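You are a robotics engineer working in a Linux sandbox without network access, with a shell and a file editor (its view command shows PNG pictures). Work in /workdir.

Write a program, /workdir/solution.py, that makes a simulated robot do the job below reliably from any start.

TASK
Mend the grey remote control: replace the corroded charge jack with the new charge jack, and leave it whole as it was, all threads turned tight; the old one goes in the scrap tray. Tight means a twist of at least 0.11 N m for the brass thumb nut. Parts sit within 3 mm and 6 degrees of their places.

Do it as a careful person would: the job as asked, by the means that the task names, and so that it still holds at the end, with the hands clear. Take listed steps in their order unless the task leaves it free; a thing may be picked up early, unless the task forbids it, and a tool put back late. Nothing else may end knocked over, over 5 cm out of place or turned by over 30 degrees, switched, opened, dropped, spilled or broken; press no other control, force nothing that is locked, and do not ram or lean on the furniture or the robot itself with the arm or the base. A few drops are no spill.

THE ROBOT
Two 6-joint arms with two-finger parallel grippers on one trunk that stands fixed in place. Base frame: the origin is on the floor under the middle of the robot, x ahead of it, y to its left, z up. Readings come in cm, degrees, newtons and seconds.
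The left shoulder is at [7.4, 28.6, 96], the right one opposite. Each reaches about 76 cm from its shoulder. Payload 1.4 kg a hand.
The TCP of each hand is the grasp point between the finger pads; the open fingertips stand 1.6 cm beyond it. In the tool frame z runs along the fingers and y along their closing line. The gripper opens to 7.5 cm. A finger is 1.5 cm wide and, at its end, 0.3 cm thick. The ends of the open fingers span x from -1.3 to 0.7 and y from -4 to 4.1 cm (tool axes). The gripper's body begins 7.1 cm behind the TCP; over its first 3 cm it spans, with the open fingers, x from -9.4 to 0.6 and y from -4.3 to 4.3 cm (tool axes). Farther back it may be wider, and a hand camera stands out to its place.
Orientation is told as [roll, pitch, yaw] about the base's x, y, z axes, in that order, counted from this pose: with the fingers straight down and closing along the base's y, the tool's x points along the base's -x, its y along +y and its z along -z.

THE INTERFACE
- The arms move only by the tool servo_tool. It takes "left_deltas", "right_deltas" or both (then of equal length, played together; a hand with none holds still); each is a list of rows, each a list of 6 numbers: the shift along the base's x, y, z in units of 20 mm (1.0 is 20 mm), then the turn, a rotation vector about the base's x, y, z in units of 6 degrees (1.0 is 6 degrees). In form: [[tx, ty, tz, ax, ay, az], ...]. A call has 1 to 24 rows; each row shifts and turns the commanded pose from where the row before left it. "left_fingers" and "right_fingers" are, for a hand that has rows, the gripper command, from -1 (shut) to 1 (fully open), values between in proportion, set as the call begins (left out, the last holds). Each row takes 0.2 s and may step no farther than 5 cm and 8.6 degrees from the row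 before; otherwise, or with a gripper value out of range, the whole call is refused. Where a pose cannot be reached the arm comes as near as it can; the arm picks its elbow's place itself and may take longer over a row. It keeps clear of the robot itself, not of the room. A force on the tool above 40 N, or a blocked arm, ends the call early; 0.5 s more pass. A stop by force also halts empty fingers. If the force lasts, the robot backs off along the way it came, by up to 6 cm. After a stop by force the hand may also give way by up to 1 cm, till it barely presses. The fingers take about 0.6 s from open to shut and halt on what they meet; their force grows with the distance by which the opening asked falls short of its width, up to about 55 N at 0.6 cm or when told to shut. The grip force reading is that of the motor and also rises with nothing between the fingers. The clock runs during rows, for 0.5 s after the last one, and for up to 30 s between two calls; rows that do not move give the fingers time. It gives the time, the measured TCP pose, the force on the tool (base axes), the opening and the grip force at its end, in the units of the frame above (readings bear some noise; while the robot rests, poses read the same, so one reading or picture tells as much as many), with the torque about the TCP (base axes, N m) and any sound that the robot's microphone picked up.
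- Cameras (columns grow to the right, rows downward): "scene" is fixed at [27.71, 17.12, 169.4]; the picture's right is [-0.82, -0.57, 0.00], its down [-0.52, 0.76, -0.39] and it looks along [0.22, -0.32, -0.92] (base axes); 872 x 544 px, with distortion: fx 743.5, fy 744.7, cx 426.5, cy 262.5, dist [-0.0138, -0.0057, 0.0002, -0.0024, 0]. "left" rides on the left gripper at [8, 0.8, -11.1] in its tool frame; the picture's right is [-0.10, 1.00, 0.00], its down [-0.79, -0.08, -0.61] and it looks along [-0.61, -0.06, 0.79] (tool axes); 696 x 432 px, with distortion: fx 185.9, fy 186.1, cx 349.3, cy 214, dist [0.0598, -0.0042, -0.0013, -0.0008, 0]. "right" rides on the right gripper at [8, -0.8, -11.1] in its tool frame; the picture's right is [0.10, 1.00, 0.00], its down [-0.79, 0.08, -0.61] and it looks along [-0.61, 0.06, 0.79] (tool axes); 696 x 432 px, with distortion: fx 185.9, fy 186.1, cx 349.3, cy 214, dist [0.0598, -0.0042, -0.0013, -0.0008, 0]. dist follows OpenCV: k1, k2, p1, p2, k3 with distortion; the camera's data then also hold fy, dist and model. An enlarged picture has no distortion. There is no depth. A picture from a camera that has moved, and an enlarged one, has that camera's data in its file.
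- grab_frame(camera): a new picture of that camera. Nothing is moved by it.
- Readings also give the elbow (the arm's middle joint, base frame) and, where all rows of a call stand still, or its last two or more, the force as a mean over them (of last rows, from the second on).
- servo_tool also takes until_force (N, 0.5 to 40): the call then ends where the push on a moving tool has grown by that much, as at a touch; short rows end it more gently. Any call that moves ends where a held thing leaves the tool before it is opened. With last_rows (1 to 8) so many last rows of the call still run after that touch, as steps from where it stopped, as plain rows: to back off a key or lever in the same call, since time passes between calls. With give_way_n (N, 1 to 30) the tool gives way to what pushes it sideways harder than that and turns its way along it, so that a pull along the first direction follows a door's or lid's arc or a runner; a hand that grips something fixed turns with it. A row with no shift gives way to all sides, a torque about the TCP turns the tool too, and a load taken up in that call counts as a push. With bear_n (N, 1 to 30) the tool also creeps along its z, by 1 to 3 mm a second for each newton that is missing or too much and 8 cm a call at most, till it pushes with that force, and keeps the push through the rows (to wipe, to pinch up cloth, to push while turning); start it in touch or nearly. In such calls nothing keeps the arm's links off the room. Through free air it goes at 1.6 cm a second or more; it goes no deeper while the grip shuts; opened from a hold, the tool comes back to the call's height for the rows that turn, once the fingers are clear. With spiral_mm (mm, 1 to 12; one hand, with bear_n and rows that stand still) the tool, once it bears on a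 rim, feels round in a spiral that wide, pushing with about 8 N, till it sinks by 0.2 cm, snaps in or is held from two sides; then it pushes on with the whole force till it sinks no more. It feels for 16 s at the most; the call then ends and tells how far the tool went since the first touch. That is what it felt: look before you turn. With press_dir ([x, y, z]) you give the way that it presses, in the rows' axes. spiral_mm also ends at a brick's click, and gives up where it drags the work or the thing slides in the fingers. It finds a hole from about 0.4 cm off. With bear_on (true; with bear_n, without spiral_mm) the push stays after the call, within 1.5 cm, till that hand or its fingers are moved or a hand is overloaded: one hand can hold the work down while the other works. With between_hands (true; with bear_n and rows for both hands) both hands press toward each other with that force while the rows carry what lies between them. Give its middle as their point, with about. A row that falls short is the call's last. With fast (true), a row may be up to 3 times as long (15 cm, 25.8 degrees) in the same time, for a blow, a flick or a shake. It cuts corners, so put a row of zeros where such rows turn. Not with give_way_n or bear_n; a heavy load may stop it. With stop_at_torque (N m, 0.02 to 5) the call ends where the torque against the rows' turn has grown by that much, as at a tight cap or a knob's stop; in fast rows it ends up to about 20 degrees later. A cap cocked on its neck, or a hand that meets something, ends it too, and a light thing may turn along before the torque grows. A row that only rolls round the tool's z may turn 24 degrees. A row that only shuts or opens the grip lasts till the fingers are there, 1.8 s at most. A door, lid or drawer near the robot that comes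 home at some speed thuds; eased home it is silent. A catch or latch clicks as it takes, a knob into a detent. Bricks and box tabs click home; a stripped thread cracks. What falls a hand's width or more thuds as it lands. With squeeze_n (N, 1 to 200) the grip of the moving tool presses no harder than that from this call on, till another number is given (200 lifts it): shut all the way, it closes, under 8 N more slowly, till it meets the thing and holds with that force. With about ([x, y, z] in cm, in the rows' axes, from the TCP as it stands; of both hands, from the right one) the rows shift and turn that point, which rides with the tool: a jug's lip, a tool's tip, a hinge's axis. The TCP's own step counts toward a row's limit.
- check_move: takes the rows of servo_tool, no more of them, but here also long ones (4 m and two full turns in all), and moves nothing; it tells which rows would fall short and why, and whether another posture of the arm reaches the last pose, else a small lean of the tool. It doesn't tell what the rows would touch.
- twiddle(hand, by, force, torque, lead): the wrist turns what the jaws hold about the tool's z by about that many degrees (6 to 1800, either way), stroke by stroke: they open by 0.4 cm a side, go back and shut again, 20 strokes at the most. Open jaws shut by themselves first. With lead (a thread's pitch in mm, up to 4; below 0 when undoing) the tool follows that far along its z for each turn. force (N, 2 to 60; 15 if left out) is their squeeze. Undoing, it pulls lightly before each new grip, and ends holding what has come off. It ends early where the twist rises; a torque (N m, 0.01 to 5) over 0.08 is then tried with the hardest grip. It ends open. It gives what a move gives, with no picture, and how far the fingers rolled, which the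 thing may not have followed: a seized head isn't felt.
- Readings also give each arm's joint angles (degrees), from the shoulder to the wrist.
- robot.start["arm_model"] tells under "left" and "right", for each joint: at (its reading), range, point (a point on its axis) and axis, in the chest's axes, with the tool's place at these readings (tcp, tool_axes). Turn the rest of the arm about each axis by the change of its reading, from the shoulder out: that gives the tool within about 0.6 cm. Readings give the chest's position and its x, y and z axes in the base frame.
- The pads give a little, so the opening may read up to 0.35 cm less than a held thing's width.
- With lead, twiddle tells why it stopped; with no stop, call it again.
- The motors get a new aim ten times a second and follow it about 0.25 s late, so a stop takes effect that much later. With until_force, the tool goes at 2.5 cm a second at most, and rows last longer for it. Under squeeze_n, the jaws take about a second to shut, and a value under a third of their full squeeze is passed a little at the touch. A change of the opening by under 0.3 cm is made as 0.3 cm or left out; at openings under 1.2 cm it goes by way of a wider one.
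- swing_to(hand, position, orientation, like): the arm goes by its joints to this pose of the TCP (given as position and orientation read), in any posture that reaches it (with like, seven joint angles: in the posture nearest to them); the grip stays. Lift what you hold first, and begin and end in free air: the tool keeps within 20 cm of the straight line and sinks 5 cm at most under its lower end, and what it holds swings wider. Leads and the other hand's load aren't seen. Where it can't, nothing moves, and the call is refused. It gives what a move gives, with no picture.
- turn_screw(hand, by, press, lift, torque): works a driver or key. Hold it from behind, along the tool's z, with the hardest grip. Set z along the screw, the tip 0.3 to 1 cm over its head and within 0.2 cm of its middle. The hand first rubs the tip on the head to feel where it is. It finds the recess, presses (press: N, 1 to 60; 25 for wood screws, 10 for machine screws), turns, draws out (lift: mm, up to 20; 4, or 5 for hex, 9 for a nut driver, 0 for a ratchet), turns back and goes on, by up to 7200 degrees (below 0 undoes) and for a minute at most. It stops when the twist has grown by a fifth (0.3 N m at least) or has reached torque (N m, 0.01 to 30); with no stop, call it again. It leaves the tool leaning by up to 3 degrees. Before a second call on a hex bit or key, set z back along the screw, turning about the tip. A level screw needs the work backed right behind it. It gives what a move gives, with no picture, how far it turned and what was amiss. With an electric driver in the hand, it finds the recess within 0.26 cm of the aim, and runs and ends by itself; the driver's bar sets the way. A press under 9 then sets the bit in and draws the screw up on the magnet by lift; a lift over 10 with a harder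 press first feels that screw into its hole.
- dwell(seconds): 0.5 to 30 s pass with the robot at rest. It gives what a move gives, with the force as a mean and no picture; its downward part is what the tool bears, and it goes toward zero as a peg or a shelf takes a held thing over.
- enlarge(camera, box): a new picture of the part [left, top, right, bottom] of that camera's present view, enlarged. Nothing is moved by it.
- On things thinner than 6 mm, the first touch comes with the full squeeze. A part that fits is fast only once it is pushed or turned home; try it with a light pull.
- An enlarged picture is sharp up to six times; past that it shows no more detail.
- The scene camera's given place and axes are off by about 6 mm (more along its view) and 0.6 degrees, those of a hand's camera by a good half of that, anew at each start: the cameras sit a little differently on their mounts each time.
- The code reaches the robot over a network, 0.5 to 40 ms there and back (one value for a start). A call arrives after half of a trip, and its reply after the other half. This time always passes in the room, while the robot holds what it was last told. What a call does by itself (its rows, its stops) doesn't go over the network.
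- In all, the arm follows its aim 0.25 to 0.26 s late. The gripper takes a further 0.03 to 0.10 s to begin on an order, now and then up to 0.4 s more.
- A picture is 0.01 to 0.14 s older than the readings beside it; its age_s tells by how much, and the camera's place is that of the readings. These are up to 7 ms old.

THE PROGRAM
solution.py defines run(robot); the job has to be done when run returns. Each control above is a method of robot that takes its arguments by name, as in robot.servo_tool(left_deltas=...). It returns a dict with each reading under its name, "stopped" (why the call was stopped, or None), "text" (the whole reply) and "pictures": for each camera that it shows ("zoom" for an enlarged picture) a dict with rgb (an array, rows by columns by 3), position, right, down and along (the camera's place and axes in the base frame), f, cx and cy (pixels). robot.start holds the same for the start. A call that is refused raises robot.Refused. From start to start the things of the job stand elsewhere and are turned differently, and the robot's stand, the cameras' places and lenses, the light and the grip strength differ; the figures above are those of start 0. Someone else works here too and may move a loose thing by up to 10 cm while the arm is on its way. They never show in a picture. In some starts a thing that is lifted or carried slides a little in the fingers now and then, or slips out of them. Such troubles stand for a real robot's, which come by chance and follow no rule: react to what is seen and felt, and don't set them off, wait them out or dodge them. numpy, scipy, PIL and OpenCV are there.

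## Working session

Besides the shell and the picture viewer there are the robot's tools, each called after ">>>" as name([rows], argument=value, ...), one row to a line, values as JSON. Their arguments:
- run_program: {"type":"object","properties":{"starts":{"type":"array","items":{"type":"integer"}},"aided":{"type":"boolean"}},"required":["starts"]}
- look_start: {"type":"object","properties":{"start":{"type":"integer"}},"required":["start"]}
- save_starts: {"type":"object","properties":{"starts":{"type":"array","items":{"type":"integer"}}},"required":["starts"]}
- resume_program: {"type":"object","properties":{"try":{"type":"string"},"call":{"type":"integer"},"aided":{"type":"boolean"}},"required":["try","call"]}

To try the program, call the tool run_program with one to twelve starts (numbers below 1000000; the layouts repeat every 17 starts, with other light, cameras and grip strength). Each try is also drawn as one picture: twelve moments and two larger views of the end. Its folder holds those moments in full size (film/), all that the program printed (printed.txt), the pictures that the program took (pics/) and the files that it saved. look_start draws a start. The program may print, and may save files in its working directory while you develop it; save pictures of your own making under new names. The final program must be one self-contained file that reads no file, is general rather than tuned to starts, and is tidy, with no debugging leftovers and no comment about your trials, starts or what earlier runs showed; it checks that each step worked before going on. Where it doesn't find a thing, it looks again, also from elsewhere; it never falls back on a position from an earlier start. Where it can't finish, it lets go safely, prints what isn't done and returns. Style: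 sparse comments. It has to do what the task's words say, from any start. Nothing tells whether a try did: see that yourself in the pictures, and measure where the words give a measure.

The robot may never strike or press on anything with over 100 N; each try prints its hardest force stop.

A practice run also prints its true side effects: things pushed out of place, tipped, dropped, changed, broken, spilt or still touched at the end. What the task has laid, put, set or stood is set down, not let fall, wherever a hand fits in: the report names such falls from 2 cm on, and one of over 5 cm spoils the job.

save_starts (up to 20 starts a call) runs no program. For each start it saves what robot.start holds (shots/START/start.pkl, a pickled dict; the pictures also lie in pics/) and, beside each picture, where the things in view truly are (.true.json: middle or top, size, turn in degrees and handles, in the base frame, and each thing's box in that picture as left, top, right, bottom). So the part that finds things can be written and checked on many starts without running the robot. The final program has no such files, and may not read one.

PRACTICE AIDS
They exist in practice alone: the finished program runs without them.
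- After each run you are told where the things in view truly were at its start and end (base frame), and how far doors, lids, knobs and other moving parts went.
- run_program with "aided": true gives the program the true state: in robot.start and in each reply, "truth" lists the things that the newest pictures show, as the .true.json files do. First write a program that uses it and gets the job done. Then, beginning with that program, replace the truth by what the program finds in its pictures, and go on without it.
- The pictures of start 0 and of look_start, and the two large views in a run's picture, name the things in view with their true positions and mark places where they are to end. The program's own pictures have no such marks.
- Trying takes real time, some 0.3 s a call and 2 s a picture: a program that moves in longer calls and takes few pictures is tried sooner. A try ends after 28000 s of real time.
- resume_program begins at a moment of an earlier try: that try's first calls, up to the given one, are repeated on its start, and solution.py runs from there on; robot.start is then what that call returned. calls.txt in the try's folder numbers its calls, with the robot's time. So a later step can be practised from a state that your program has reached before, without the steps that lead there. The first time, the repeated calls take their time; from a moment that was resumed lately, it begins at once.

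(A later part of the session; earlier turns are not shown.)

```bash
cd /workdir && cat src/e_bench.py
```

```text
# ---------------------------------------------------------------- finding, picking and placing

def slack(x, y, z, degrees=1.5):
    return spread(np.array([x, y, z]), degrees)


def sweeps_from(spot, obstacles):
    """The ways to slide the clamp in behind a part and wipe it outward: cost, the clamp's poses, the part's end."""
    case, *others = obstacles
    bar, part = wire(box_edges([((-0.9, -2.8, 0), (0.9, 2, 1))]), 0.7), [(0, 0, 0.3)]

    def worth(place):
        room = clearance([place], others)
        return min(clearance([(*place[:2], 3)], [case]), room + 0.5, over_mat(place), 3) + 0.4 * min(room, 3)

    def drawn_out(T):
        return [T] + (drawn_out(T @ pose((0, 1.5, 0))) if clearance(apply(T, bar), [case]) < 0.5 else [])

    def given_way(T, points, least):
        places = (T @ pose((0, y, 0)) for y in (0, 0.3, 0.65, 1))
        return next((place for place in places if clearance(apply(place, points), others) > least), None)

    for yaw, sense, overlap in itertools.product(range(0, 360, 10), (1, -1), (0.7, 1.7)):
        entry = drawn_out(flat(*spot[:2], 0.35, yaw) @ pose((-2.5 * sense, 2.8 - overlap, 0)))[::-1]
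        if len(entry) > 7 or clearance(np.concatenate([apply(T, bar) for T in entry]), others) < 0.2:
            continue
        for straight, bend in (0, 0), (0, 7), (0, 14), (2, 7), (2, 14):
            path, end, best = entry, (*spot[:2], 0.3), worth((*spot[:2], 0.3)) + 0.3
            for step in range(7):
                turn = bend * DEG * (step >= straight)
                T = given_way(turned(path[-1], (0, 0, sense * turn), end) @ pose((1.3 * sense, -turn, 0)), bar, 0.2)
                along = -9 if T is None else apply(inv(T), end)[1] - turn  # in a bend the part slides toward the end
                pushed = given_way(T @ pose((1.9 * sense, along, 0)), part, 0.9) if along > -3.4 else None
                if pushed is None or (inv(T) @ pushed)[1, 3] < -2.6:
                    break
                path, end = [*path, T], pushed[:3, 3]
                if worth(end) > best + 0.3:
                    best = worth(end)
                    yield step / 8 - overlap - best, path + drawn_out(T @ pose((-0.3 * sense, 0.3, 0))), end


class Bench:
    VIEWS = [(3, 13, 17, 0), (-1, 15, 14, 10), (-2, 10, 16, -35), (10, 16, 15, -60), (-4, 3, 15, -80), (12, 18, 17, 0)]

    def __init__(self, robot):
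        self.robot = robot
        self.left, self.right = self.arms = Arm(robot, "left"), Arm(robot, "right")
        self.left.other, self.right.other = self.right, self.left
        self.parts = self.nut, self.clamp, self.pack, self.old, self.new, self.tray = make_parts()
        for part in self.parts[:4]:
            part.pose = part.seat
        self.resting, self.chosen = set(), []

    def fitter(self, part):
        return self.left if part.yaw < 0 else self.right

    def rest(self, arm):
        if arm not in self.resting:
            arm.travel(arm.to_work @ hand_at(29, 36 * arm.side, BENCH_HEIGHT + 19, -20 * arm.side, -11))
            self.resting.add(arm)

    def use(self, arm):
        """Give this arm the room."""
        self.rest(arm.other)
        self.resting.discard(arm)
        return arm

    def views(self, arm):
        """Take the hand from one view of its side of the mat to the next."""
        for x, y, z, yaw in self.VIEWS:
            self.use(arm).travel(hand_at(x, 4 + y * arm.side, z, yaw * arm.side, -5), 14,
                                 opening=None if arm.load else 7.5)
            yield

    def get_bearings(self):
        pictures = dict(self.robot.start["pictures"])
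        for height in BENCH_HEIGHT + np.array([0, 0, 4, -4]):
            shots = {name: Shot(pictures[name]) for name in ("scene", "left", "right")}
            for arm in self.arms:
                arm.mask(shots[arm.name])
            _, work = max((spot_remote(s, height) for s in shots.values()), key=lambda found: found[0])
            for arm in self.arms:
                arm.locate(work)
            if all(self.calibrate(arm, height) for arm in self.arms):
                self.find(self.tray)
                self.find(self.new)
                return
            for arm in self.arms:
                self.rest(arm)
            for name in shots:
                pictures[name] = self.robot.grab_frame(camera=name)["pictures"][name]
        raise Trouble("the remote control was not found")

    def calibrate(self, arm, height):
        for _ in self.views(arm):
            shot = Shot(self.robot.grab_frame(camera=arm.name)["pictures"][arm.name])
            arm.mask(shot)
            score, work = spot_remote(shot, height)
            LOG(arm, "spot", score, work)
            if score > 0.36 and (score > 0.45 or norm(apply(arm.to_work, work[:3, 3])) < 12):
                arm.locate(work)
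            if arm.fix():
                break
        else:
            return False
        for part in self.tray, self.new:
            if part.pose is None:
                self.recognise(arm, part, self.patches_on_mat(arm), [UPRIGHT])
        for x, y, yaw in ((-3, 19, 0), (-3, 15, 20), (0, 22, -15)):
            arm.travel(hand_at(x, 4 + y * arm.side, 9, yaw * arm.side))
            if arm.find_fingers():
                return True
        return False

    # Seeing the parts.

    @staticmethod
    def picture(arm, points, hidden):
        shot = arm.zoom(apply(inv(arm.tool), points))
        for place, low, high in hidden:
            shot.hide(apply(inv(arm.camera) @ place, corners(low, high)))
        return shot

    def sight(self, arm, part, place, reach=1.5, lies=None):
        """Fit the part near this pose; given lies, in the best of them and turned any way.

        Gives the pose, the share of its edges that match and the share that is in view.
        """
        around = apply(place, part.corners(np.array([reach, reach, 0.5])))
        rays = np.linspace(apply(place, part.corners(-0.2)), arm.camera[:3, 3], 40)
        in_front = [box for box in self.loose_things(part)
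                    if clearance(np.concatenate(rays), [box]) < 0 < clearance(rays[0], [box])]
        shot = self.picture(arm, around, HOLLOW_REMOTE + in_front if place[2, 3] < 2.5 else [])
        view, fits = inv(arm.camera) @ place, []
        sunk = norm((place - self.new.seat)[:3, 3]) < 1  # the jack's empty seat has the jack's outline
        for lie in lies or [part.lie]:
            part.lay(lie)
            middle, edges = part.box.mean(0), np.copy(part.marked if lies else part.edges)
            if sunk:
                edges = OLD_JACK_TOP if part is self.old else NEW_JACK_TOP
            elif over_mat(place[:3, 3]) < 0:
                edges[:, 4] = ANY
            scale = shot.f / apply(view, middle)[2]
            turns = [0] if part.round else range(0, 360, 8) if lies else range(-10, 11, 5)
            vague = sunk or part.tumbled and not part.long  # its size tells too little of its distance
            guesses = [turned(pose((0, 0, z)), (0, 0, turn * DEG), middle)
                       for turn in turns for z in ((0,) if lies or vague else (-0.6, 0, 0.6))]
            doubt = np.r_[1, 1, 0.06 if vague else 0.3, np.radians([0.7, 0.7, 0.1 if part.round else 8])]
            D, share, count = shot.match(view, edges, doubt, reach * scale, guesses, max(2, round(scale / 20)))
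            shown = [shot.share_shown(carried(T, edges)) for T in (view, view @ D)]
            score = count * (2 - 1 / max(share, 0.01)) - (12 if part.long else 4) * part.tumbled
            fits.append((score, lie, place @ D, share * (shown[1] > 0.6 * shown[0]), shown[bool(lies)]))
            LOG(arm, "sight", part.name, place @ D, share, shown[1], shot if lie == (lies or [lie])[-1] else "", TRUTH(arm, part), lie, score)
        _, lie, found, *shares = max(fits, key=lambda fit: fit[0])
        part.lay(lie)
        if part is self.tray:  # its rim's two edges are easily mixed up, so its height is taken as known
            ray = apply(found, middle) - arm.camera[:3, 3]
            found = pose(ray * (place - found)[2, 3] / ray[2]) @ levelled(found)
        return found, *shares

    def survey(self, arm, places, remote=REMOTE_BOXES):
        """The colours at these places, and whether each is clear of all that is known."""
        shot = self.picture(arm, places[::7, ::7].reshape(-1, 3), remote + self.loose_things())
        return shot.colours(apply(inv(arm.camera), places))

    def patches_on_mat(self, arm):
        """All that isn't blue; then all that is red or yellow, as things may touch."""
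        places = grid(MAT[0] + 0.5, MAT[1] - 0.5, 0.7, 0.15)
        rgb, shown = self.survey(arm, places)
        warmth = sum(tints(rgb))
        return [patch for least in (0.55 * np.percentile(warmth[shown], 30), 0.7)
                for patch in blobs(shown & (warmth > least), places - (0, 0, 0.7), 5)]

    def patches_beside_mat(self, arm):
        """All that stands out from the bare bench."""
        places = grid(MAT[0] - (4, 8), MAT[1] + 3, -0.5, 0.15)
        rgb, shown = self.survey(arm, places)
        shown &= (over_mat(places) < 0) & (sum(tints(rgb)) > -0.1)
        looks = np.dstack([*tints(rgb), np.log(rgb.mean(-1) + 8) / 4])
        odd = norm(looks - np.median(looks[shown], axis=0), axis=-1) > 0.16
        return blobs(shown & odd, places + (0, 0, 0.5 - MAT_THICKNESS), 5)

    def recognise(self, arm, part, patches, lies):
        """Note the part's pose if it is one of these patches."""
        for patch in patches:
            middle, sides, _ = cv2.minAreaRect(patch[:, :2].astype(np.float32))
            part.lay(UPRIGHT)
            if clearance([(*middle, 0.7)], self.obstacles()) > 0 and all(
                    0.4 * size < side < size + 3 for size, side in zip(part.size, sorted(sides))):
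                guess = flat(*middle, patch[0, 2]) @ pose(-part.box.mean(0) * (1, 1, 0))
                place, share, shown = self.sight(arm, part, guess, 1 + part.size[1] / 2, lies)
                plain = min(over_mat(middle), over_mat(place[:3, 3])) > 0.5 and norm((place - arm.camera)[:3, 3]) < 38
                free = clearance([place[:3, 3] + (0, 0, 2)], KEEP_OUT) > 0
                if share > (0.62 if plain or part.long else 0.78) and shown > 0.6 and free:
                    # Bare faces look alike, so a part that is being righted goes on the same way round.
                    mistaken = part is not self.clamp and part.rolling @ place[:3, :3] @ part.righting < -0.8
                    part.pose = place @ flat(0, 0, 0, 180 * mistaken)
                    return True
        return False

    def search_bench(self, part):
        if part.lost_at is None:
            arms = self.arms if part.yaw < 0 or part is self.tray else self.arms[::-1]
        else:
            arms = self.arms if part.lost_at[1] > 4 else self.arms[::-1]
        for arm in arms:
            for _ in self.views(arm):
                arm.fix()
                if any(self.recognise(arm, part, patches(arm), part.lies)
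                       for patches in (self.patches_on_mat, self.patches_beside_mat)):
                    return True
                if part is self.old and self.tray.pose is not None:
                    place, share, shown = self.sight(arm, part, raised(self.tray.pose, 0.4), 4, part.lies)
                    if share > 0.7 and shown > 0.6:
                        part.pose = place
                        return True
        return False

    def search_seat(self, part):
        if part.seat is None:
            return False
        part.lay(UPRIGHT)
        arm, view = self.use(self.fitter(part)), raised(part.seat @ part.grip(self.seat_pitch(part)), 3.5)
        if part in (self.old, self.new):  # from there the case's end wall would hide it
            view = hand_at(3, 11, 10, 0)
        arm.travel(view, opening=5)
        self.seated(arm, part)
        return part.pose is not None

    def peek_under(self, part, side, half):
        """How sharply something breaks the soft shade along this side of the case, and where."""
        arm, view = self.choose([(abs(yaw) / 30 + pitch / 15, 7.5, arm, side @ hand_at(-3.5, 0, 8, yaw, pitch))
                                 for arm in self.arms for yaw in range(-80, 81, 20) for pitch in (-25, -11)])
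        self.use(arm).travel(view, opening=7.5)
        arm.fix()
        places = apply(side, grid((-2.4, -half - 0.5), (3, half + 0.5), 0.8, 0.07))
        rgb, shown = self.survey(arm, places, HOLLOW_REMOTE)
        LOG(arm, "peek", self.picture(arm, places[::7, ::7].reshape(-1, 3), HOLLOW_REMOTE + self.loose_things()), side, TRUTH(arm, self.new))
        shown = cv2.erode(shown.astype(np.uint8), np.ones((13, 13), np.uint8))[1:-1] > 0
        edges = norm(np.diff(np.log(cv2.GaussianBlur(rgb, (0, 0), 1) + 20), 2, axis=0), axis=-1) * shown
        sharp = cv2.GaussianBlur(np.clip(edges - 5 * np.median(edges[shown]), 0, 0.04) / 0.04, (0, 0), 9)
        x, y, _ = places[1:-1].reshape(-1, 3)[sharp.argmax()]
        LOG(arm, "under", float(sharp.max()), x, y)
        return sharp.max(), self.sight(arm, part, flat(x, y), 2, [UPRIGHT])[0][:3, 3]

    def search_under_case(self, part):
        sharpest, spot = 0.12, None
        for side in () if part.long else OPEN_SIDES:
            with contextlib.suppress(NoRoom):
                sharpness, place = self.peek_under(part, *side)
                if sharpness > sharpest:
                    sharpest, spot = sharpness, place
        if spot is not None:
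            self.sweep_out(part, spot)
        return spot is not None and self.search_bench(part)

    def find(self, part):
        """Unless its place is known, look for the part on the bench, at its seat and under the case."""
        searches = [self.search_bench, self.search_seat]
        if part.lost_at is not None and part.seat is not None and norm((part.lost_at - part.seat[:3, 3])[:2]) < 2:
            searches.reverse()
        if part.pose is None and not any(search(part) for search in (*searches, self.search_under_case)):
            raise Trouble(f"the {part.name} was not found")

    def seated(self, arm, part):
        arm.fix()
        part.pose, share, _ = self.sight(arm, part, part.seat, 0.8)
        if share < (0.34 if part in (self.nut, self.old) else 0.55):  # their edges are faint
            part.lose(part.seat)
            return False
        return (abs(gap(part.pose, raised(part.seat, -0.12))) < slack(0.3, 0.3, 0.37, 5.5)).all()

    def still_there(self, arm, part):
        """Whether the part lies about where it was; its pose is noted anew."""
        place, share, shown = self.sight(arm, part, levelled(part.pose))
        if shown < 0.45:
            return True
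        if share < (0.5 if part.tumbled else 0.55):
            part.lose(part.pose)
            return False
        part.pose, shift = place, gap(part.pose, place)
        return norm(shift[:2]) < 2 and abs(shift[5]) < 15 * DEG

    def check(self, arm, part):
        if not self.still_there(arm, part):
            raise Trouble(f"the {part.name} has moved")

    def check_load(self, arm):
        """See how the part sits in the fingers now."""
        part, tips = arm.load, pose(TIPS)
        if arm.empty:
            raise Trouble(f"the {part.name} slipped from the fingers")
        shot = arm.zoom(apply(arm.held, part.corners(0.8)))
        edges = carried(inv(tips) @ arm.held, part.edges)
        scale, turns = shot.f / 14, [0] if part.round else (0, -6, 6)
        guesses = [pose((0, 0, z), (0, turn * DEG, 0)) for z in (0, 0.4, -0.4) for turn in turns]
        doubt = np.r_[0.15, 0.05, 0.2, np.radians([0.5, 1 if part.round else 4, 0.5])]
        D, share, _ = shot.match(inv(arm.mount) @ tips, edges, doubt, 0.5 * scale, guesses, max(2, round(scale / 20)))
        LOG(arm, "load", gap(np.eye(4), D), share, _, shot, arm.tool @ tips @ D @ inv(tips) @ arm.held, TRUTH(arm, part))
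        if share > 0.55:
            seen, middle = tips @ D @ inv(tips) @ arm.held, part.box.mean(0)
            # A small part's distance is seen badly, so along the line of sight the likeliest shift is taken.
            ray, likely = apply(seen, middle) - arm.mount[:3, 3], np.array([0.08, 0.05, 0.2])
            shift, ray = (apply(seen, middle) - apply(arm.held, middle)) / likely, ray / norm(ray)
            back = -(ray / likely) @ shift / (norm(ray / likely) ** 2 + (part.size.max() / 0.3) ** 2)
            arm.held = pose(back * ray) @ seen

    # Choosing grips and places.

    def loose_things(self, but=None):
        return [(part.pose, *part.box) for part in self.parts if part.pose is not None and part is not but]

    def obstacles(self, but=None):
        loose = self.loose_things(but)
        if but and but.pose is not None and but.pose[2, 3] < -0.6:
            loose.append((np.eye(4), (*MAT[0], -MAT_THICKNESS), (*MAT[1], -0.2)))
        return REMOTE_BOXES + KEEP_OUT + [(self.left.to_work, *TRUNK)] + loose

    def choose(self, options, but=None, least=0.1, proviso=lambda option: True):
        """Of options (cost, opening, arm, tool pose, ...) the cheapest that is in reach and has room.

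        A pose that was chosen before is dearer, as it may not have worked.
        """
        points, boxes = {width: hand_points(width) for width in {o[1] for o in options}}, self.obstacles(but)
        rated = []
        for option in options:
            cost, opening, _, tool = option[:4]
            room = clearance(apply(tool, points[opening]), boxes)
            repeats = sum((abs(tool - T) < (0.1, 0.1, 0.1, 2)).all() for T in self.chosen)
            rated.append((cost + repeats ** 2 / 2 + 2.5 / np.clip(room, 0.1, 1 + least), room, option))
        for _, room, option in sorted(rated, key=lambda entry: entry[0]):
            if room > least and option[2].reaches(option[3]) and proviso(option):
                LOG(option[2], "choose", option[0], room, option[3] @ FINGERS_DOWN)
                self.chosen.append(option[3])
                return option[2:]
        raise NoRoom("no hand has room there")

    def seat_pitch(self, part):
        """The least lean at which the hand reaches the part's seat with a bent elbow: a stretched arm jerks."""
        for elbow, pitch in itertools.product((50, 40, 30), [-11] if part is self.nut else range(-11, -32, -4)):
            q = self.fitter(part).posture(raised(part.seat, 2) @ part.grip(pitch))
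            if q is not None and q[2] > elbow * DEG:
                return pitch
        raise Trouble(f"the {part.name}'s place is out of reach")

    def useful_grips(self, part):
        """The hands, leans and turns that serve to fit the part or, if it has tumbled, to tip it back."""
        if part is self.old:
            return [*itertools.product([self.left], (0, -11, -25), range(0, 360, 90))]
        if part.tumbled:
            leans, turns = ((0, -11, -25), (0, 180)) if part.long else ((33, -38), range(0, 360, 90))
            return [(arm, *grip) for grip in itertools.product(leans, turns)
                    if part.tipping(part.grip(*grip)) is not None for arm in self.arms]
        turns = range(0, 360, 20) if part.round else [0]
        return [*itertools.product([self.fitter(part)], [self.seat_pitch(part)], turns)]

    def grip_options(self, part):
        """The useful grips, and dearer ones that only serve to move the part."""
        useful = self.useful_grips(part)
        turns = range(0, 360, 20 if part.round else 180 if part.long else 90)
        leans = {0, -11, -25, -38, *(lean for _, lean, _ in useful)}
        shifts = [(0, 0, 0)] + {self.clamp: [(0, -2.5, 0), (0, 3.5, 0)], self.pack: [(0, 0, 0.7)]}.get(part, [])
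        for hand, lean, turn, roll, shift in itertools.product(self.arms, leans, turns, (0, -15, 15), shifts):
            serves = (hand, lean, turn) in useful and roll == 0 and not any(shift)
            grip = pose(shift) @ part.grip(lean, turn)
            axis = flat(0, 0, 0, part.yaw + turn)[:3, 0]
            tips = apply(grip, TIPS)
            rolled = turned(raised(grip, max(0, abs(roll) / 22 - tips[2])), axis * roll * DEG, tips)
            detour = 3 + abs(lean + 11) / 40 + abs(roll) / 20 + 2 * any(shift)
            cost = abs(yaw_of(part.pose @ grip) - part.yaw) / 300 if serves else detour
            yield cost, part.across(grip) + 1.4, hand, part.pose @ rolled, rolled, grip, serves

    def close_on(self, arm, part, goal, grip, squeeze=35):
        """Shut the fingers on the part, which has the grip `grip` with the tool at `goal`."""
        aslant = inv(part.pose) @ goal
        across = part.across(grip)
        error = gap(np.eye(4), inv(arm.tool) @ goal) * (1, 0, 1, 0, 1, 0)
        arm.grip(0, squeeze_n=squeeze)
        if not across - 0.4 < arm.width < part.across(aslant) + 0.2:
            arm.grip(across + 1.2)
            part.lose(part.pose)
            raise Trouble(f"the fingers missed the {part.name}")
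        arm.held = advanced(np.eye(4), error) @ inv(aslant if arm.width > across + 0.2 else grip)
        arm.load, part.pose = part, None

    def release(self, arm, room=1.1):
        part, arm.load = arm.load, None
        part.pose = arm.tool @ arm.held
        arm.relax()
        arm.grip(arm.width + room)
        return part

    def grasp(self, hand, part, rolled, grip):
        """Lift the part off the bench, coming in the pose `rolled` to get the grip `grip`."""
        self.use(hand).travel(raised(part.pose @ rolled, part.size[2] + 1.5), opening=part.across(grip) + 1.4)
        hand.fix()
        for height in (part.size[2] - 0.3, 0):
            self.check(hand, part)
            hand.go(raised(part.pose @ rolled, height), 0.5)
            hand.settle(raised(part.pose @ rolled, height), slack(0.2, 0.2, 0.3 if height else 0.12, 2.5))
        self.check(hand, part)
        hand.settle(part.pose @ rolled, slack(0.12, 0.12, 0.1, 2.5))
        body = apply(part.pose, part.points)
        lift = max([(*step, 1.5) for step in [(0, 0), *circle(1, 4)]],  # clear of the case's lower edge
                   key=lambda step: min(clearance(body + step, REMOTE_BOXES[:1]), 0.6))
        self.close_on(hand, part, part.pose @ rolled, grip)
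        hand.go(pose(lift) @ hand.tool, 0.5)
        self.check_load(hand)

    def plan_sweep(self, spot):
        """The best sweep that a hand can make with the clamp held by its tongue."""
        clamp, options = self.clamp, []
        boxes, sweeps = [HOLLOW_REMOTE[0], *self.obstacles(clamp)[1:]], [*sweeps_from(spot, self.obstacles(clamp))]
        for arm, turn, pitch in itertools.product(self.arms, (90, -90), (-5, -22, -38)):
            grip = hand_at(0, 6.2, 0.7, turn, pitch)
            at_once, passed_over = (self.can_take(arm, clamp, T, grip) for T in (clamp.pose, flat(-6, 2, 0, 30)))
            for tilt, roll in itertools.product((0, 12), (0, 18, -18, 35, -35)) if at_once or passed_over else ():
                leant = turned(pose((0, 0, abs(roll) / 80)), np.radians((tilt, roll, 0)), (0, -2.8, 0))
                options += [(cost + (tilt + abs(roll)) / 40 - at_once, arm, grip, leant, *way) for cost, *way in sweeps]
        for _, arm, grip, leant, path, end in sorted(options, key=lambda option: option[0]):
            path, points = [T @ leant for T in path], np.r_[apply(grip, hand_points(1.8)), clamp.wire]
            if all(clearance(apply(T, points), boxes) > 0.25 for T in path[::-1]) and all(
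                    arm.reaches(T @ grip) for T in path):
                LOG(arm, "plan", spot, end, _, leant, grip @ FINGERS_DOWN, path[0])
                return arm, grip, path, end
        raise NoRoom("no hand gets at it there")

    def sweep_out(self, part, spot):
        """Get a small part away from the case, with the clamp for a wiper."""
        clamp = self.clamp
        part.lose(pose(spot))
        self.find(clamp)
        if part.long or clamp.tumbled or clamp.pose[2, 3] > 1:
            raise Trouble(f"the {part.name} lies where no hand gets at it")
        arm, grip, path, end = self.plan_sweep(spot)
        if not self.can_take(arm, clamp, clamp.pose, grip):
            self.pick(clamp)
            self.park(self.right, [(arm, grip)])
        self.grasp(arm, clamp, grip, grip)
        for T in pose((0, -12, 12)), pose((0, 0, 3)):
            arm.travel(levelled(path[0]) @ T @ inv(arm.held))
            arm.fix()
        for T in raised(path[0], 2), *path:
            arm.go(T @ inv(arm.held), 0.5)
            arm.settle(T @ inv(arm.held), slack(0.25, 0.25, 0.25, 3), apply(arm.held, (0, -2, 0)), 2)
            LOG(arm, "sweep", T, arm.tool @ arm.held)
        part.pose = flat(*end[:2])
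        self.park(arm)
        part.lose(part.pose)

    def pick(self, part):
        """Take the part from the bench with the grip for fitting it; first move or tip it if need be."""
        for _ in range(7):
            self.find(part)
            try:
                hand, _, rolled, grip, serves = self.choose([*self.grip_options(part)], part)
            except NoRoom:
                self.sweep_out(part, part.pose[:3, 3])
                continue
            self.grasp(hand, part, rolled, grip)
            if not serves:
                self.park(hand)
            elif part.tumbled and part is not self.old:
                self.tip_over(hand, part.tipping(grip))
            else:
                return
        raise Trouble(f"the {part.name} could not be gripped the right way")

    def lower(self, arm, goal):
        """Bring the held part down till the bench takes it."""
        arm.travel(raised(goal, 2.5))
        meant = goal @ arm.held
        self.check_load(arm)
        goal = pose((meant - goal @ arm.held)[:3, 3]) @ goal
        arm.align(raised(goal, 2.5), slack(0.3, 0.3, 0.4, 2), looks=1)
        for depth in (0.7, 1.3, 1.9, 2.5):
            arm.go(raised(goal, -depth), 0.35)
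            if arm.tool[2, 3] > goal[2, 3] - depth + 0.35:
                break

    def set_down(self, arm, goal):
        self.lower(arm, goal)
        part = self.release(arm)
        part.pose = levelled(part.pose)
        arm.go(raised(arm.tool, part.size[2] + 0.5), 0.6)
        place, share, shown = self.sight(arm, part, part.pose)
        if share > 0.55 and shown > 0.45:
            part.pose = place

    def free_spot(self, arm, grip, proviso=lambda option: True):
        """A tool pose that stands the held part on the mat with this grip."""
        part, boxes, options = arm.load, self.obstacles(), []
        liked = {self.nut: (6, -18), self.clamp: (-4, -19), self.pack: (-6, 22)}.get(part, (-1, 22))
        body = np.concatenate(np.linspace(part.corners(), part.corners()[::-1], 5))
        spots = grid((-7, -22), (17, 29), 0, 1 + part.tumbled).reshape(-1, 3)
        spots = spots[norm((spots - apply(arm.to_work, arm.chain.points[0]))[:, :2], axis=1) < 60 + norm(grip[:2, 3])]
        for spot, yaw in itertools.product(spots, range(-180, 180, 20) if part.tumbled else range(-90, 91, 30)):
            place = flat(*spot, yaw)
            outline = apply(place, body)
            inside = over_mat(outline).min()
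            room = min(clearance(outline, boxes), 5) if inside > (1 if part.tumbled else -2.2) else 0
            if room > 1 + part.tumbled:
                cost = norm(spot[:2] - liked) / 10 + abs(yaw) / 40 * (not part.tumbled) + 6 / room - min(inside, 1) / 3
                options.append((cost, round(arm.width + 1.6, 1), arm, place @ grip, place))
        return self.choose(sorted(options, key=lambda option: option[0])[:2500], None, 0.6, proviso)[1]

    def can_take(self, hand, part, place, grip):
        points = apply(place @ grip, hand_points(part.across(grip) + 1.6))
        return clearance(points, self.obstacles(part)) > 0.8 and hand.reaches(place @ grip)

    def park(self, arm, takers=None):
        """Set the held part down where one of these hands gets its grip, or else a useful one."""
        part = arm.load
        useful = [(hand, part.grip(*grip)) for hand, *grip in self.useful_grips(part)[:1 if part.round else None]]
        proviso = lambda option: any(self.can_take(hand, part, option[4], grip) for hand, grip in takers or useful)
        try:
            goal = self.free_spot(arm, inv(arm.held), proviso)
        except NoRoom:
            goal = self.free_spot(arm, inv(arm.held))
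        self.set_down(self.use(arm), goal)

    def tip_over(self, arm, tipping):
        part = arm.load
        drawn_back = lambda tool: pose(tool[:3, 2] * (-4, -4, -0.6) * part.long) @ tool
        self.lower(arm, self.free_spot(arm, tipping @ inv(arm.held), lambda option: arm.reaches(drawn_back(option[3]))))
        self.release(arm, 0.7 if part.long else 1.4)
        part.rolling = part.pose[:3, :3] @ part.righting
        part.lose(part.pose)
        if part.long:  # it leans on the lower finger
            arm.go(drawn_back(arm.tool), 0.5)
        arm.go(raised(arm.tool, 3), 0.6)
```

```bash
cd /workdir && cat src/f_job.py
```

```text
# ---------------------------------------------------------------- the repair

THREAD_PITCH = 0.08
THREAD_END, STUD_TIP = 7.8, 8.3
TIGHT = 0.27  # N m over the wrist's own drag: well over what is asked, as the reading is rough
PULLING_GRIP = hand_at(0, 0.6, 1.55, -90, -27)  # on the pack, leant clear of the other hand


class Repair(Bench):

    def in_remote(self, part):
        self.find(part)
        return norm((part.pose - part.seat)[:3, 3]) < 1.8

    def grip_in_seat(self, arm, part, grip, tolerance):
        goal = raised(part.pose, max(0, part.seat[2, 3] - part.pose[2, 3])) @ grip
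        over = raised(goal, max(1.8, 7 - apply(goal, TIPS)[2]))
        self.use(arm).travel(raised(over, 1.5), opening=part.size[0] + 1.1)
        if not arm.fix():
            raise Trouble("the remote control is not where it was")
        arm.go(over, 0.5)
        arm.align(over, slack(0.15, 0.2, 0.3))
        arm.go(goal, 0.4)
        if not arm.align(goal, tolerance) and not arm.align(goal, 2 * tolerance, looks=2):
            arm.go(over, 0.5)
            raise Trouble(f"the fingers do not get round the {part.name}")
        self.close_on(arm, part, goal, grip)

    def comes_free(self, arm, lift=0.7):
        """Try the held part with a light pull; it stays lifted if it comes."""
        arm.fix()
        start = arm.tool
        arm.go(raised(start, lift), 0.25)
        arm.fix()
        free = arm.tool[2, 3] - start[2, 3] > 0.45 * lift
        LOG(arm, "free", arm.tool[2, 3] - start[2, 3], lift)
        if not free:
            arm.go(start, 0.25)
        return free

    def let_go_in_seat(self, arm):
        self.release(arm)
        arm.go(raised(arm.tool, 2.5), 0.5)

    # The thumb nut.

    def nut_grip(self, yaw, height):
        return pose((0, 0, height)) @ self.nut.grip(turn=yaw - self.nut.yaw)

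    def stroke_ends(self):
        yaws = [yaw for yaw in range(-85, 170, 5) if self.right.posture(self.nut_grip(yaw, 9)) is not None]
        runs = np.split(yaws, np.flatnonzero(np.diff(yaws) > 5) + 1)
        longest = max(runs, key=len)
        if len(longest) < 22:
            raise Trouble("the thumb nut is out of reach")
        return longest[0] + 10, longest[-1] - 10

    def swing(self, start, degrees, rise=0.0, hop=0.0, **options):
        """Take the tool from the pose `start` round the stud."""
        arm, path = self.right, []
        for share in eased(int(abs(degrees) / (18 if hop else 12)) + 1):
            lift = rise * share + hop * np.sin(np.pi * share)
            path += arm.line_to(flat(0, 0, lift, degrees * share) @ start, 9, path[-1] if path else arm.q)[-1:]
        arm.follow(path, fast=True, **options)

    def grip_nut(self, yaw, squeeze):
        """Come to the nut on its stud with this yaw and take it."""
        arm, nut = self.use(self.right), self.nut
        goal = self.nut_grip(yaw, nut.pose[2, 3])
        if norm(apply(arm.tool, TIPS) - apply(goal, TIPS)) < 0.8:
            now = yaw_of(arm.tool)
            self.swing(self.nut_grip(now, nut.pose[2, 3]), yaw - now, hop=0.5, learn=True)
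        else:
            arm.travel(raised(goal, 3.5), opening=3)
            arm.align(raised(goal, 1.8), slack(0.15, 0.15, 0.3))
            arm.go(goal, 0.5)
        arm.fix()
        arm.settle(goal, slack(0.1, 0.1, 0.12))
        self.close_on(arm, nut, goal, nut.grip(), squeeze)
        return goal

    def leave_nut(self, height):
        self.release(self.right).pose = pose((0, 0, height))
        self.right.anchor()

    def take_nut_off(self):
        arm, nut = self.right, self.nut
        if not self.in_remote(nut):
            return
        low, high = self.stroke_ends()
        for _ in range(int(12 * 360 / (high - low))):
            rise = THREAD_PITCH * (high - low) / 360
            height = min(nut.pose[2, 3] + rise, THREAD_END)
            self.swing(self.grip_nut(low, 50), high - low, rise)
            LOG(arm, "undone", height, TRUTH(arm, nut))
            if height > THREAD_END - 0.1 and self.comes_free(arm):
                arm.go(raised(arm.tool, 1), 0.4)
                return self.park(arm)
            self.leave_nut(height)
        raise Trouble("the thumb nut does not come off")

    def twists(self):
        """Turn on round the stud in small steps, giving the twist read after each."""
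        arm = self.right
        start, q = arm.tool, arm.q
        for degrees in range(3, 40, 3):
            ahead = arm.line_to(flat(0, 0, 0, -degrees) @ start, 9, q)[-1]
            way, q = np.clip((ahead - q) / (0.3 * DEG), -1, 1) * (0, 0, 0, 1, 1, 1), ahead
            arm.send([q + arm.lead(q, way)] * 2)
            LOG(arm, "twist", degrees, arm.torque, (q - arm.q)[5] / DEG, arm.heard[-12:])
            yield arm.torque[2]

    def resistance(self, drag):
        """Turn on with a hard grip for as long as the nut resists; gives the most twist that it took."""
        self.right.grip(0, squeeze_n=200)
        felt = []
        for twist in self.twists():
            felt.append(twist - drag)
            if felt[-1] > TIGHT or len(felt) > 4 and max(felt[-4:]) < 0.07:
                break
        return max(felt)

    def start_nut(self, yaw, stroke):
        """Set the nut on the stud and turn it till the thread holds it."""
        arm = self.right
        self.pick(self.nut)
        arm.held = arm.held @ flat(0, 0, 0, yaw_of(inv(arm.held)) - yaw)
        for _ in range(3):
            self.lower_onto_stud(arm, THREAD_END + 0.2)
            self.swing(pose((0, 0, THREAD_END)) @ inv(arm.held), -stroke - 30, force=(0, 0, -2))
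            if not self.comes_free(arm):
                return self.leave_nut(THREAD_END - 0.05)
        raise Trouble("the thumb nut does not take the thread")

    def put_nut_on(self):
        arm, nut = self.right, self.nut
        low, high = self.stroke_ends()
        stroke, drag, felt = high - low - 35, None, [0, 0]
        if not self.in_remote(nut):
            self.start_nut(high, stroke)
        for _ in range(int(12 * 360 / stroke)):
            height = max(nut.pose[2, 3] - THREAD_PITCH * stroke / 360, nut.seat[2, 3])
            # With so light a grip the fingers slip before the thread is strained.
            self.swing(self.grip_nut(high, 12), -stroke, force=(0, 0, -1))
            if drag is not None and height < nut.seat[2, 3] + 0.07:
                felt.append(self.resistance(drag))
            LOG(arm, "done", height, TRUTH(arm, nut))
            self.leave_nut(height)
            if drag is None:
                drag = max(0, np.median([*itertools.islice(self.twists(), 5)]))
            if felt[-1] > TIGHT or min(felt[-2:]) > 0.7 * TIGHT:
                break
        else:
            raise Trouble("the thumb nut does not come tight")
        arm.go(raised(arm.tool, 2.5), 0.5)
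        arm.go(self.nut_grip(high - 30, STUD_TIP + 1.5))
        if not self.seated(arm, nut):
            raise Trouble("the thumb nut is not down on the clamp")

    # Taking parts out.

    def lift_clamp(self):
        arm, clamp = self.right, self.clamp
        self.grip_in_seat(arm, clamp, clamp.grip(self.seat_pitch(clamp)), slack(0.1, 0.2, 0.1))
        if not any(self.comes_free(arm, lift) for lift in (1.0, 1.6)):
            self.let_go_in_seat(arm)
            raise Trouble("the pack clamp does not lift")
        arm.go(raised(clamp.seat, 2.6) @ inv(arm.held), 0.4)

    @contextlib.contextmanager
    def holding_down(self):
        """The right hand presses on the clamp's post meanwhile."""
        arm, press = self.right, pose((0.4, 1.6, 6.3), (27 * DEG, 0, 0)) @ hand_at(0, 0, 0, 0, -11)
        corner = (0.55, 0, 1.55)
        self.resting.discard(arm)
        arm.travel(pose((0, -4, 5.5)) @ press, opening=0)
        arm.fix()
        arm.go(raised(press, 2.8))
        arm.align(raised(press, 2.8), slack(0.2, 0.2, 0.3, 2))
        try:
            arm.go(press, 0.4)
            arm.drive([(press, (0, 8, -22), 8)], corner)
            yield
        finally:
            if arm.aim is not None:
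                arm.bears([(press, (0, 0, 0), 8)], corner)
            arm.go(raised(press, 3))
            arm.go(pose((0, -5, 5.5)) @ press)

    def pull_out(self, part):
        arm, place = self.left, part.pose
        if part is self.pack:
            self.grip_in_seat(arm, part, PULLING_GRIP, slack(0.15, 0.3, 0.25))
        else:
            self.grip_in_seat(arm, part, part.grip(self.seat_pitch(part)), slack(0.12, 0.12, 0.15))
        start, upward = arm.tool, arm.straight_pull()
        rise = lambda: arm.tool[2, 3] - start[2, 3]
        with self.holding_down():
            arm.heard = ""
            arm.grip(0, squeeze_n=200)
            for pull in range(4, 37, 2):
                jolted = not arm.bears([(start, pull * upward, 3)])
                # The arm bends under the pull, so the readings rise before the part does.
                if jolted or "pop" in arm.heard or rise() > 1.1 + 0.03 * pull:
                    if rise() < 1.6:
                        arm.go(pose((0, -0.2, 2)) @ start, 0.5)
                    break
            else:
                arm.drive([(start, (0, 0, 0), 5)])
        arm.fix()
        if rise() < 0.7:
            arm.go(start, 0.25)
            self.let_go_in_seat(arm)
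            part.pose = place
            raise Trouble(f"the {part.name} does not come out")

    def take(self, part):
        """Get the part into the hand that fits it, from the mat or out of the remote."""
        if not self.in_remote(part):
            self.pick(part)
        elif part is self.clamp:
            self.lift_clamp()
        else:
            self.pull_out(part)

    def set_aside(self, part):
        if self.in_remote(part):
            self.take(part)
            self.park(self.fitter(part))

    def scrap_old_jack(self):
        arm, old, tray = self.left, self.old, self.tray
        in_tray = lambda: (abs(apply(inv(tray.pose), old.pose[:3, 3])) < tray.box[1] - (0.5, 0.5, 0)).all()
        self.find(tray)
        self.find(old)
        if in_tray():
            return
        self.take(old)
        for _ in range(4):
            self.find(tray)
            options = []
            for yaw, lean in itertools.product(range(-180, 180, 20), (0, 8, 16, 24)):
                goal = arm.leant(flat(*tray.pose[:2, 3], 0.4 + lean / 50, yaw) @ inv(arm.held), lean)
                options.append((abs(yaw) / 200 + lean / 10, 2.6, arm, goal))
            goal, before = self.choose(options, tray)[1], tray.pose
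            self.use(arm).travel(raised(goal, 3))
            if self.still_there(arm, tray):
                break
        else:
            raise Trouble("the scrap tray keeps moving")
        self.set_down(arm, pose((*(tray.pose - before)[:2, 3], 0)) @ goal)
        if not in_tray():
            raise Trouble("the corroded jack does not lie in the tray")

    # Putting parts in.

    def lower_onto_stud(self, arm, height):
        """Set the held part's bore over the stud and work it down past the tip to this height."""
        at = lambda z, x=0, y=0: pose((x, y, z)) @ inv(arm.held)
        self.use(arm).travel(at(STUD_TIP + 1.5))
        for _ in range(4):
            arm.fix()
            self.check_load(arm)
            bore = arm.held[:3, 3]
            arm.go(at(STUD_TIP + 0.3), 0.4)
            arm.align(at(STUD_TIP + 0.2), slack(0.08, 0.08, 0.15, 1.2), bore)
            arm.go(at(STUD_TIP - 0.7), 0.2)
            for _ in range(5):
                arm.fix()
                LOG(arm, "onstud", arm.tool @ arm.held, TRUTH(arm, arm.load))
                x, y, z = apply(arm.tool, bore)
                if z < height and np.hypot(x, y) < (0.11 if z > THREAD_END else 0.25):
                    return
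                arm.go(at(z - 0.3, -0.4 * x, -0.4 * y), 0.2, force=(0, 0, -1))
            arm.go(at(STUD_TIP + 0.8), 0.4)
        raise Trouble(f"the {arm.load.name} does not go onto the stud")

    def put_clamp_on(self):
        arm, clamp = self.right, self.clamp
        self.take(clamp)
        self.lower_onto_stud(arm, STUD_TIP - 0.6)
        at = lambda z, yaw=0: clamp.seat @ flat(0, 0, z, yaw) @ inv(arm.held)
        for yaw in (0, 3, -3, 6, -6):
            arm.drive([(at(0.7, yaw), (0, 0, -1), 5)])
            arm.fix()
            LOG(arm, "onpin", arm.tool @ arm.held, TRUTH(arm, clamp))
            if (arm.tool @ arm.held)[2, 3] < clamp.seat[2, 3] + 0.9:
                break
        else:
            raise Trouble("the pack clamp does not go onto its pin")
        arm.drive([(at(-0.3), (0, 0, -2), 6)])
        self.let_go_in_seat(arm)
        for _ in range(3):
            seated = self.seated(arm, clamp)
            if clamp.pose is None or abs(yaw_of(clamp.pose)) < 3:
                break
            arm.go(at(0), 0.4)  # a light pinch sets it straight
            arm.align(at(0), slack(0.06, 0.2, 0.15), looks=3)
            arm.grip(0, squeeze_n=5)
            arm.grip(arm.width + 1.1)
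            arm.go(raised(arm.tool, 2.5), 0.5)
        if not seated:
            raise Trouble("the pack clamp is not seated")

    def put_pack_in(self):
        """One end goes in first and is pushed to the wall; then the pack is levelled and pressed down."""
        arm, pack = self.left, self.pack
        self.take(pack)
        at = lambda x, y, z, dip=0: pack.seat @ pose((x, y, z), (-dip * DEG, 0, 0)) @ inv(arm.held)
        off = lambda: (arm.tool @ arm.held - pack.seat)[:3, 3]
        self.use(arm).travel(at(0, 0, 3.5))
        for attempt in range(4):
            arm.fix()
            self.check_load(arm)
            for height, tolerance in ((1.8, slack(0.1, 0.15, 0.25, 1)), (1.1, slack(0.15, 0.25, 0.15, 1))):
                arm.go(at(0, -0.3, height, 4), 0.4)
                arm.align(at(0, -0.3, height, 4), tolerance, looks=3)
            arm.drive([(at(0, 0.15, 1, 4), (0, 1.5, 0), 4)])
            arm.fix()  # LOG
            LOG(arm, "wall", arm.tool @ arm.held, TRUTH(arm, pack))
            for strength in (0, 1, 1.5, 1.5):
                side = -strength * np.sign(off()[0])
                arm.drive([(at(0.15 * side, 0.1, 0.2), (1.2 * side, 0.7, -3), 8)])
                arm.fix()
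                LOG(arm, "bay", arm.tool @ arm.held, TRUTH(arm, pack))
                if off()[2] < 0.6 or abs(off()[1]) > 0.4:
                    break
            for push in range(8, 33, 4) if (abs(off()) < (0.18, 0.4, 0.9)).all() else ():
                arm.bears([(at(0, 0, -0.3), (0, 0, -push), 4)])
                arm.fix()
                LOG(arm, "press", arm.tool @ arm.held, TRUTH(arm, pack))
                if off()[2] < 0.12:
                    break
                arm.grip(0, squeeze_n=200)
            if off()[2] < 0.4:
                break
            arm.go(at(0, -0.3, 2.2), 0.4)
        else:
            raise Trouble("the battery pack does not go into its bay")
        arm.drive([(at(0, 0, -0.3), (0, 0, 0), 4)])
        self.let_go_in_seat(arm)
        if not self.seated(arm, pack):
            raise Trouble("the battery pack is not seated")

    def slide_into_seat(self, arm, jack):
        """The jack is leant and slid along the wall, till its low edge meets the side of its seat."""
        at = lambda x, y, z, roll=0: jack.seat @ pose((x, y, z), (0, -roll * DEG, 0)) @ inv(arm.held)
        arm.go(at(0.3, -0.25, 1, 7), 0.4)
        arm.align(at(0.3, -0.25, 1, 7), slack(0.15, 0.15, 0.25, 2), arm.held[:3, 3], looks=3)
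        LOG(arm, "hover", arm.tool @ arm.held, TRUTH(arm, jack))
        arm.go(at(0.3, 0.1, 0.9, 7), force=(0, 1, 0))
        arm.go(at(0.3, 0.05, 0.15, 7), 0.3, force=(0, 1, -1))
        side, level = 1, False
        for step in range(9):
            arm.fix()
            x, y, z = (arm.tool @ arm.held - jack.seat)[:3, 3]
            LOG(arm, "in", arm.tool @ arm.held, TRUTH(arm, jack))
            if level and z < 0.28 + 0.02 * step and abs(x) < 0.15:
                return True
            side = np.sign(x) if abs(x) > 0.1 else side
            level = step > 0 and not level and abs(x) < 0.1
            if level:
                arm.go(at(x, y + 0.05, z - 0.45), 0.2, force=(-0.5 * side, 1, -1))
            else:
                arm.go(at(-(0.05 + 0.03 * step) * side, max(y, 0) + 0.05, z - 0.1, 7 * side), 0.2, force=(0, 1, -2.5))
        arm.go(raised(arm.tool, 0.7), 0.4)
        return False

    def put_new_jack_in(self):
        arm, jack, point = self.left, self.new, (0, 0, 2)
        self.take(jack)
        over = lambda z: jack.seat @ pose((0.2, -0.4, z)) @ inv(arm.held)
        self.use(arm).travel(over(3.8))
        arm.fix()
        self.check_load(arm)
        arm.go(over(3.1), 0.4)
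        arm.align(over(3.1), slack(0.25, 0.2, 0.35, 3), arm.held[:3, 3], looks=3)
        arm.heard = ""
        if not any(self.slide_into_seat(arm, jack) for _ in range(3)):
            raise Trouble("the new jack does not go into its seat")
        start = arm.tool
        arm.grip(0, squeeze_n=200)
        arm.relax()
        for push in range(6, 36, 3):
            arm.bears([(start, (0, 0, -push), 2)], point)
            if "snap" in arm.heard:
                break
        else:
            raise Trouble("the new jack does not snap home")
        arm.drive([(start, (0, 0, 0), 5)], point)
        self.let_go_in_seat(arm)

    # Running the steps.

    def recover(self):
        """Leave both hands empty."""
        for arm in self.arms:
            arm.relax()
            if arm.load and arm.empty:
                arm.load.lose(arm.tool @ arm.held)
                arm.load = None
        for arm in self.arms:
            if arm.load:
                self.use(arm)
                if norm((arm.tool @ arm.held - arm.load.seat)[:3, 3]) < 1.5 and not self.comes_free(arm, 1.2):
                    self.let_go_in_seat(arm)
                else:
                    self.park(arm)

    def withdraw(self):
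        for arm in self.arms:
            self.rest(arm)

    def steps(self):
        return [("find the remote control", self.get_bearings),
                ("take the thumb nut off", self.take_nut_off),
                ("lift the pack clamp off", lambda: self.set_aside(self.clamp)),
                ("lift the battery pack out", lambda: self.set_aside(self.pack)),
                ("put the corroded jack in the scrap tray", self.scrap_old_jack),
                ("fit the new jack", self.put_new_jack_in),
                ("put the battery pack back", self.put_pack_in),
                ("put the pack clamp back", self.put_clamp_on),
                ("screw the thumb nut tight", self.put_nut_on),
                ("take the hands away", self.withdraw)]

    def attempt(self, title, step, tries=8):
        for again in range(tries):
            try:
                if again:
                    self.recover()
                step()
                return True
            except (Trouble, self.robot.Refused) as trouble:
                print(f"While trying to {title}: {trouble}")
        return False


def run(robot):
    job = Repair(robot)
    steps = job.steps()
    for index, step in enumerate(steps):
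        if not job.attempt(*step):
            job.attempt("let go", job.recover, 2)
            job.attempt(*steps[-1], 2)
            print("Not done: " + "; ".join(title for title, _ in steps[index:]))
            return
    print("The new jack is in, the remote control is whole again, and the old jack is in the scrap tray.")
```

```bash
cd /workdir && cat dev/drv.sh dev/build.py dev/rig.py dev/ed.py dev/show.py dev/story.py; ls dev; ls runs/084_start721
```

```text
#!/bin/bash
# drv.sh "args of dev_run"
cat > /workdir/solution.py <<EOT
import sys; sys.path.insert(0,'/workdir/dev')
from lib import *
def run(robot): dev_run(robot,$1)
EOT
import glob,re
out=[]
for f in sorted(glob.glob('/workdir/src/*.py')):
    for l in open(f).read().rstrip('\n').split('\n'):
        if l.strip().startswith('LOG(') or l.rstrip().endswith('# LOG'): continue
        out.append(l)
    out+=['','']
s=re.sub(r'\n{4,}','\n\n\n','\n'.join(out).rstrip('\n')+'\n')
assert 'LOG' not in s and 'TRUTH' not in s
compile(s,'solution.py','exec')
open('/workdir/solution.py','w').write(s); print(len(s.split('\n')),'lines; longest',max(map(len,s.split('\n'))))
import sys; sys.path.insert(0,'/workdir/dev')
from lib import *
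import traceback
def run(robot):
    robot=Counted(robot); job=Repair(robot); out=[]; rng=np.random.default_rng(int(robot.start['left_position'][0]*100))
    def att(tag,i,f):
        save_job(job,i); print('=====',tag,robot.n,file=LOGF); out.append(f'{tag}@{robot.n}')
        for k in range(6):
            try:
                if k: job.recover()
                f(); return True
            except Trouble as e: out.append(f'[{robot.n} {str(e)[:70]}]'); print('TROUBLE',e,file=LOGF); save_job(job,i)
        out.append('GAVE UP'); return False
    def drop(part,x,y):
        job.pick(part); arm=job.fitter(part)
        arm.travel(arm.leant(flat(x,y,7)@inv(arm.held),rng.uniform(25,45)))
        arm.grip(6); part.lose(arm.tool@arm.held); arm.load=None
    S=job.steps()
    try:
        for i in range(5): assert att(i,i,S[i][1])
        for i,part,x,y in ((5,job.new,0,21),(6,job.pack,-2,22),(7,job.clamp,-1,-17),(8,job.nut,6,-16)):
            att('drop',i,lambda:drop(part,x,y))
            att(i,i,S[i][1]); out.append(TRUTH(job.left,part))
    except Exception: out.append(traceback.format_exc()[-700:])
    print(*out)
def sub(path,*pairs):
    p='/workdir/src/'+path if '/' not in path else path; s=open(p).read()
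    for a,b in zip(pairs[::2],pairs[1::2]):
        if isinstance(a,tuple):
            i=s.index(a[0]); j=s.index(a[1],i+1) if a[1] else len(s); s=s[:i]+b+s[j:]
        else:
            assert s.count(a)==1,(s.count(a),a); s=s.replace(a,b)
    open(p,'w').write(s)
# show.py RUN selector(python expr on n,tag,h) cols scale
import sys,glob; sys.path.insert(0,'/workdir/dev')
from mfit import *
def shots(run):
    f=open(sorted(glob.glob(f'/workdir/runs/{run}*/shots.pkl'),key=len)[0],'rb')
    while True:
        try: yield pickle.load(f)
        except Exception: return
def toshot(d):
    s=Shot(dict(rgb=cv2.imdecode(d['jpg'],1),f=d['f'],cx=d['centre'][0],cy=d['centre'][1],position=(0,0,0),right=(1,0,0),down=(0,1,0),along=(0,0,1))); s.clear=cv2.imdecode(d['clear'],0); s.view=inv(d['tool']@d['mount']); return s
def draw(d,marks=True):
    im=np.ascontiguousarray((255*(cv2.imdecode(d['jpg'],1)/255)**.75).astype(np.uint8)[...,::-1])
    if d['last'] and marks:
        for u in d['last']['uv']: cv2.circle(im,(int(round(u[0])),int(round(u[1]))),1,(0,255,0),-1)
    cv2.putText(im,'%d %s %s %s'%(d['n'],d['h'][0],d['tag'],'%.2f'%d['last']['r'][1] if d['last'] else ''),(4,22),0,.8,(0,255,255),2); return im
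if __name__=='__main__':
    D=[d for r in sys.argv[1].split(',') for d in shots(r) if eval(sys.argv[2],dict(d,share=d['last']['r'][1] if d['last'] else 0))]; print(len(D),[d['n'] for d in D])
    sheet([draw(d) for d in D[:24]],int(sys.argv[3]),sc=float(sys.argv[4]))
import sys,re,glob
f=glob.glob(f'/workdir/runs/{sys.argv[1]}/log.txt')[0]; a,b=int(sys.argv[2]),int(sys.argv[3])
L=[];n=0
for l in open(f):
    m=re.match(r'(\d+) ',l); n=int(m[1]) if m else n
    if a<=n<=b: L.append((n,l.rstrip()))
r1=lambda s:re.sub(r'-?\d+\.\d\d',lambda m:'%.1f'%float(m[0]),s)
i=0
while i<len(L):
    n,l=L[i]; i+=1
    if ' sight ' in l:
        g=[l]
        while i<len(L) and L[i][0]==n and ' sight ' in L[i][1]: g.append(L[i][1]); i+=1
        P=[re.search(r'\[(.*?)\] (\S+) (\S+) +(T\(.*?\))? ?(\(-?\d+, -?\d+\)) (\S+)',x) for x in g]
        m=max(P,key=lambda m:float(m[6])); p=m[1].split()
        if len(g)>1 and float(m[2])<0.5: continue
        print(n,l.split()[1],'R' if len(g)>1 else 's',r1(' '.join(p[:3])),'y%.0f'%float(p[5]),m[2],m[3],m[5],r1(m[4] or ''),[int(float(x[6])) for x in P] if len(g)>1 else '')
    elif re.search('choose|TROU|STOP|load|under',l): print(r1(l)[:140])
__pycache__
an1.py
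an2.py
base.py
build.py
cands.json
collect1.py
collect2.py
cover.pkl
cover.py
devtools.py
drv.sh
eba.py
ed.py
fing.py
fing2.py
fit1.py
fit2.py
fuzz.py
jackcol.py
kcal.py
lag2.py
lag3.py
lag4.py
lag5.py
lagdata.py
layouts.pkl
lib.py
lies.py
mfit.py
mount2.pkl
moves.py
ortho.py
partshots.py
peek.py
peeks.pkl
peeks.py
pics.py
plot.py
rake.py
relies.py
rig.py
rig2.py
seat.py
sfm.pkl
sfm.py
show.py
showkept.py
sighterr.py
slips.py
solution_050.py
solution_067.py
solution_080.py
spottest.py
src_050
src_067
src_080
story.py
tw.sh
under.py
views0.pkl
views1.pkl
views2.pkl
calls.txt
data.pkl
film
film.png
job0.pkl
job155.pkl
job177.pkl
job214.pkl
job294.pkl
job30.pkl
job376.pkl
job392.pkl
job447.pkl
job481.pkl
job487.pkl
job531.pkl
log.txt
pics
printed.txt
shots.pkl
solution.py
```

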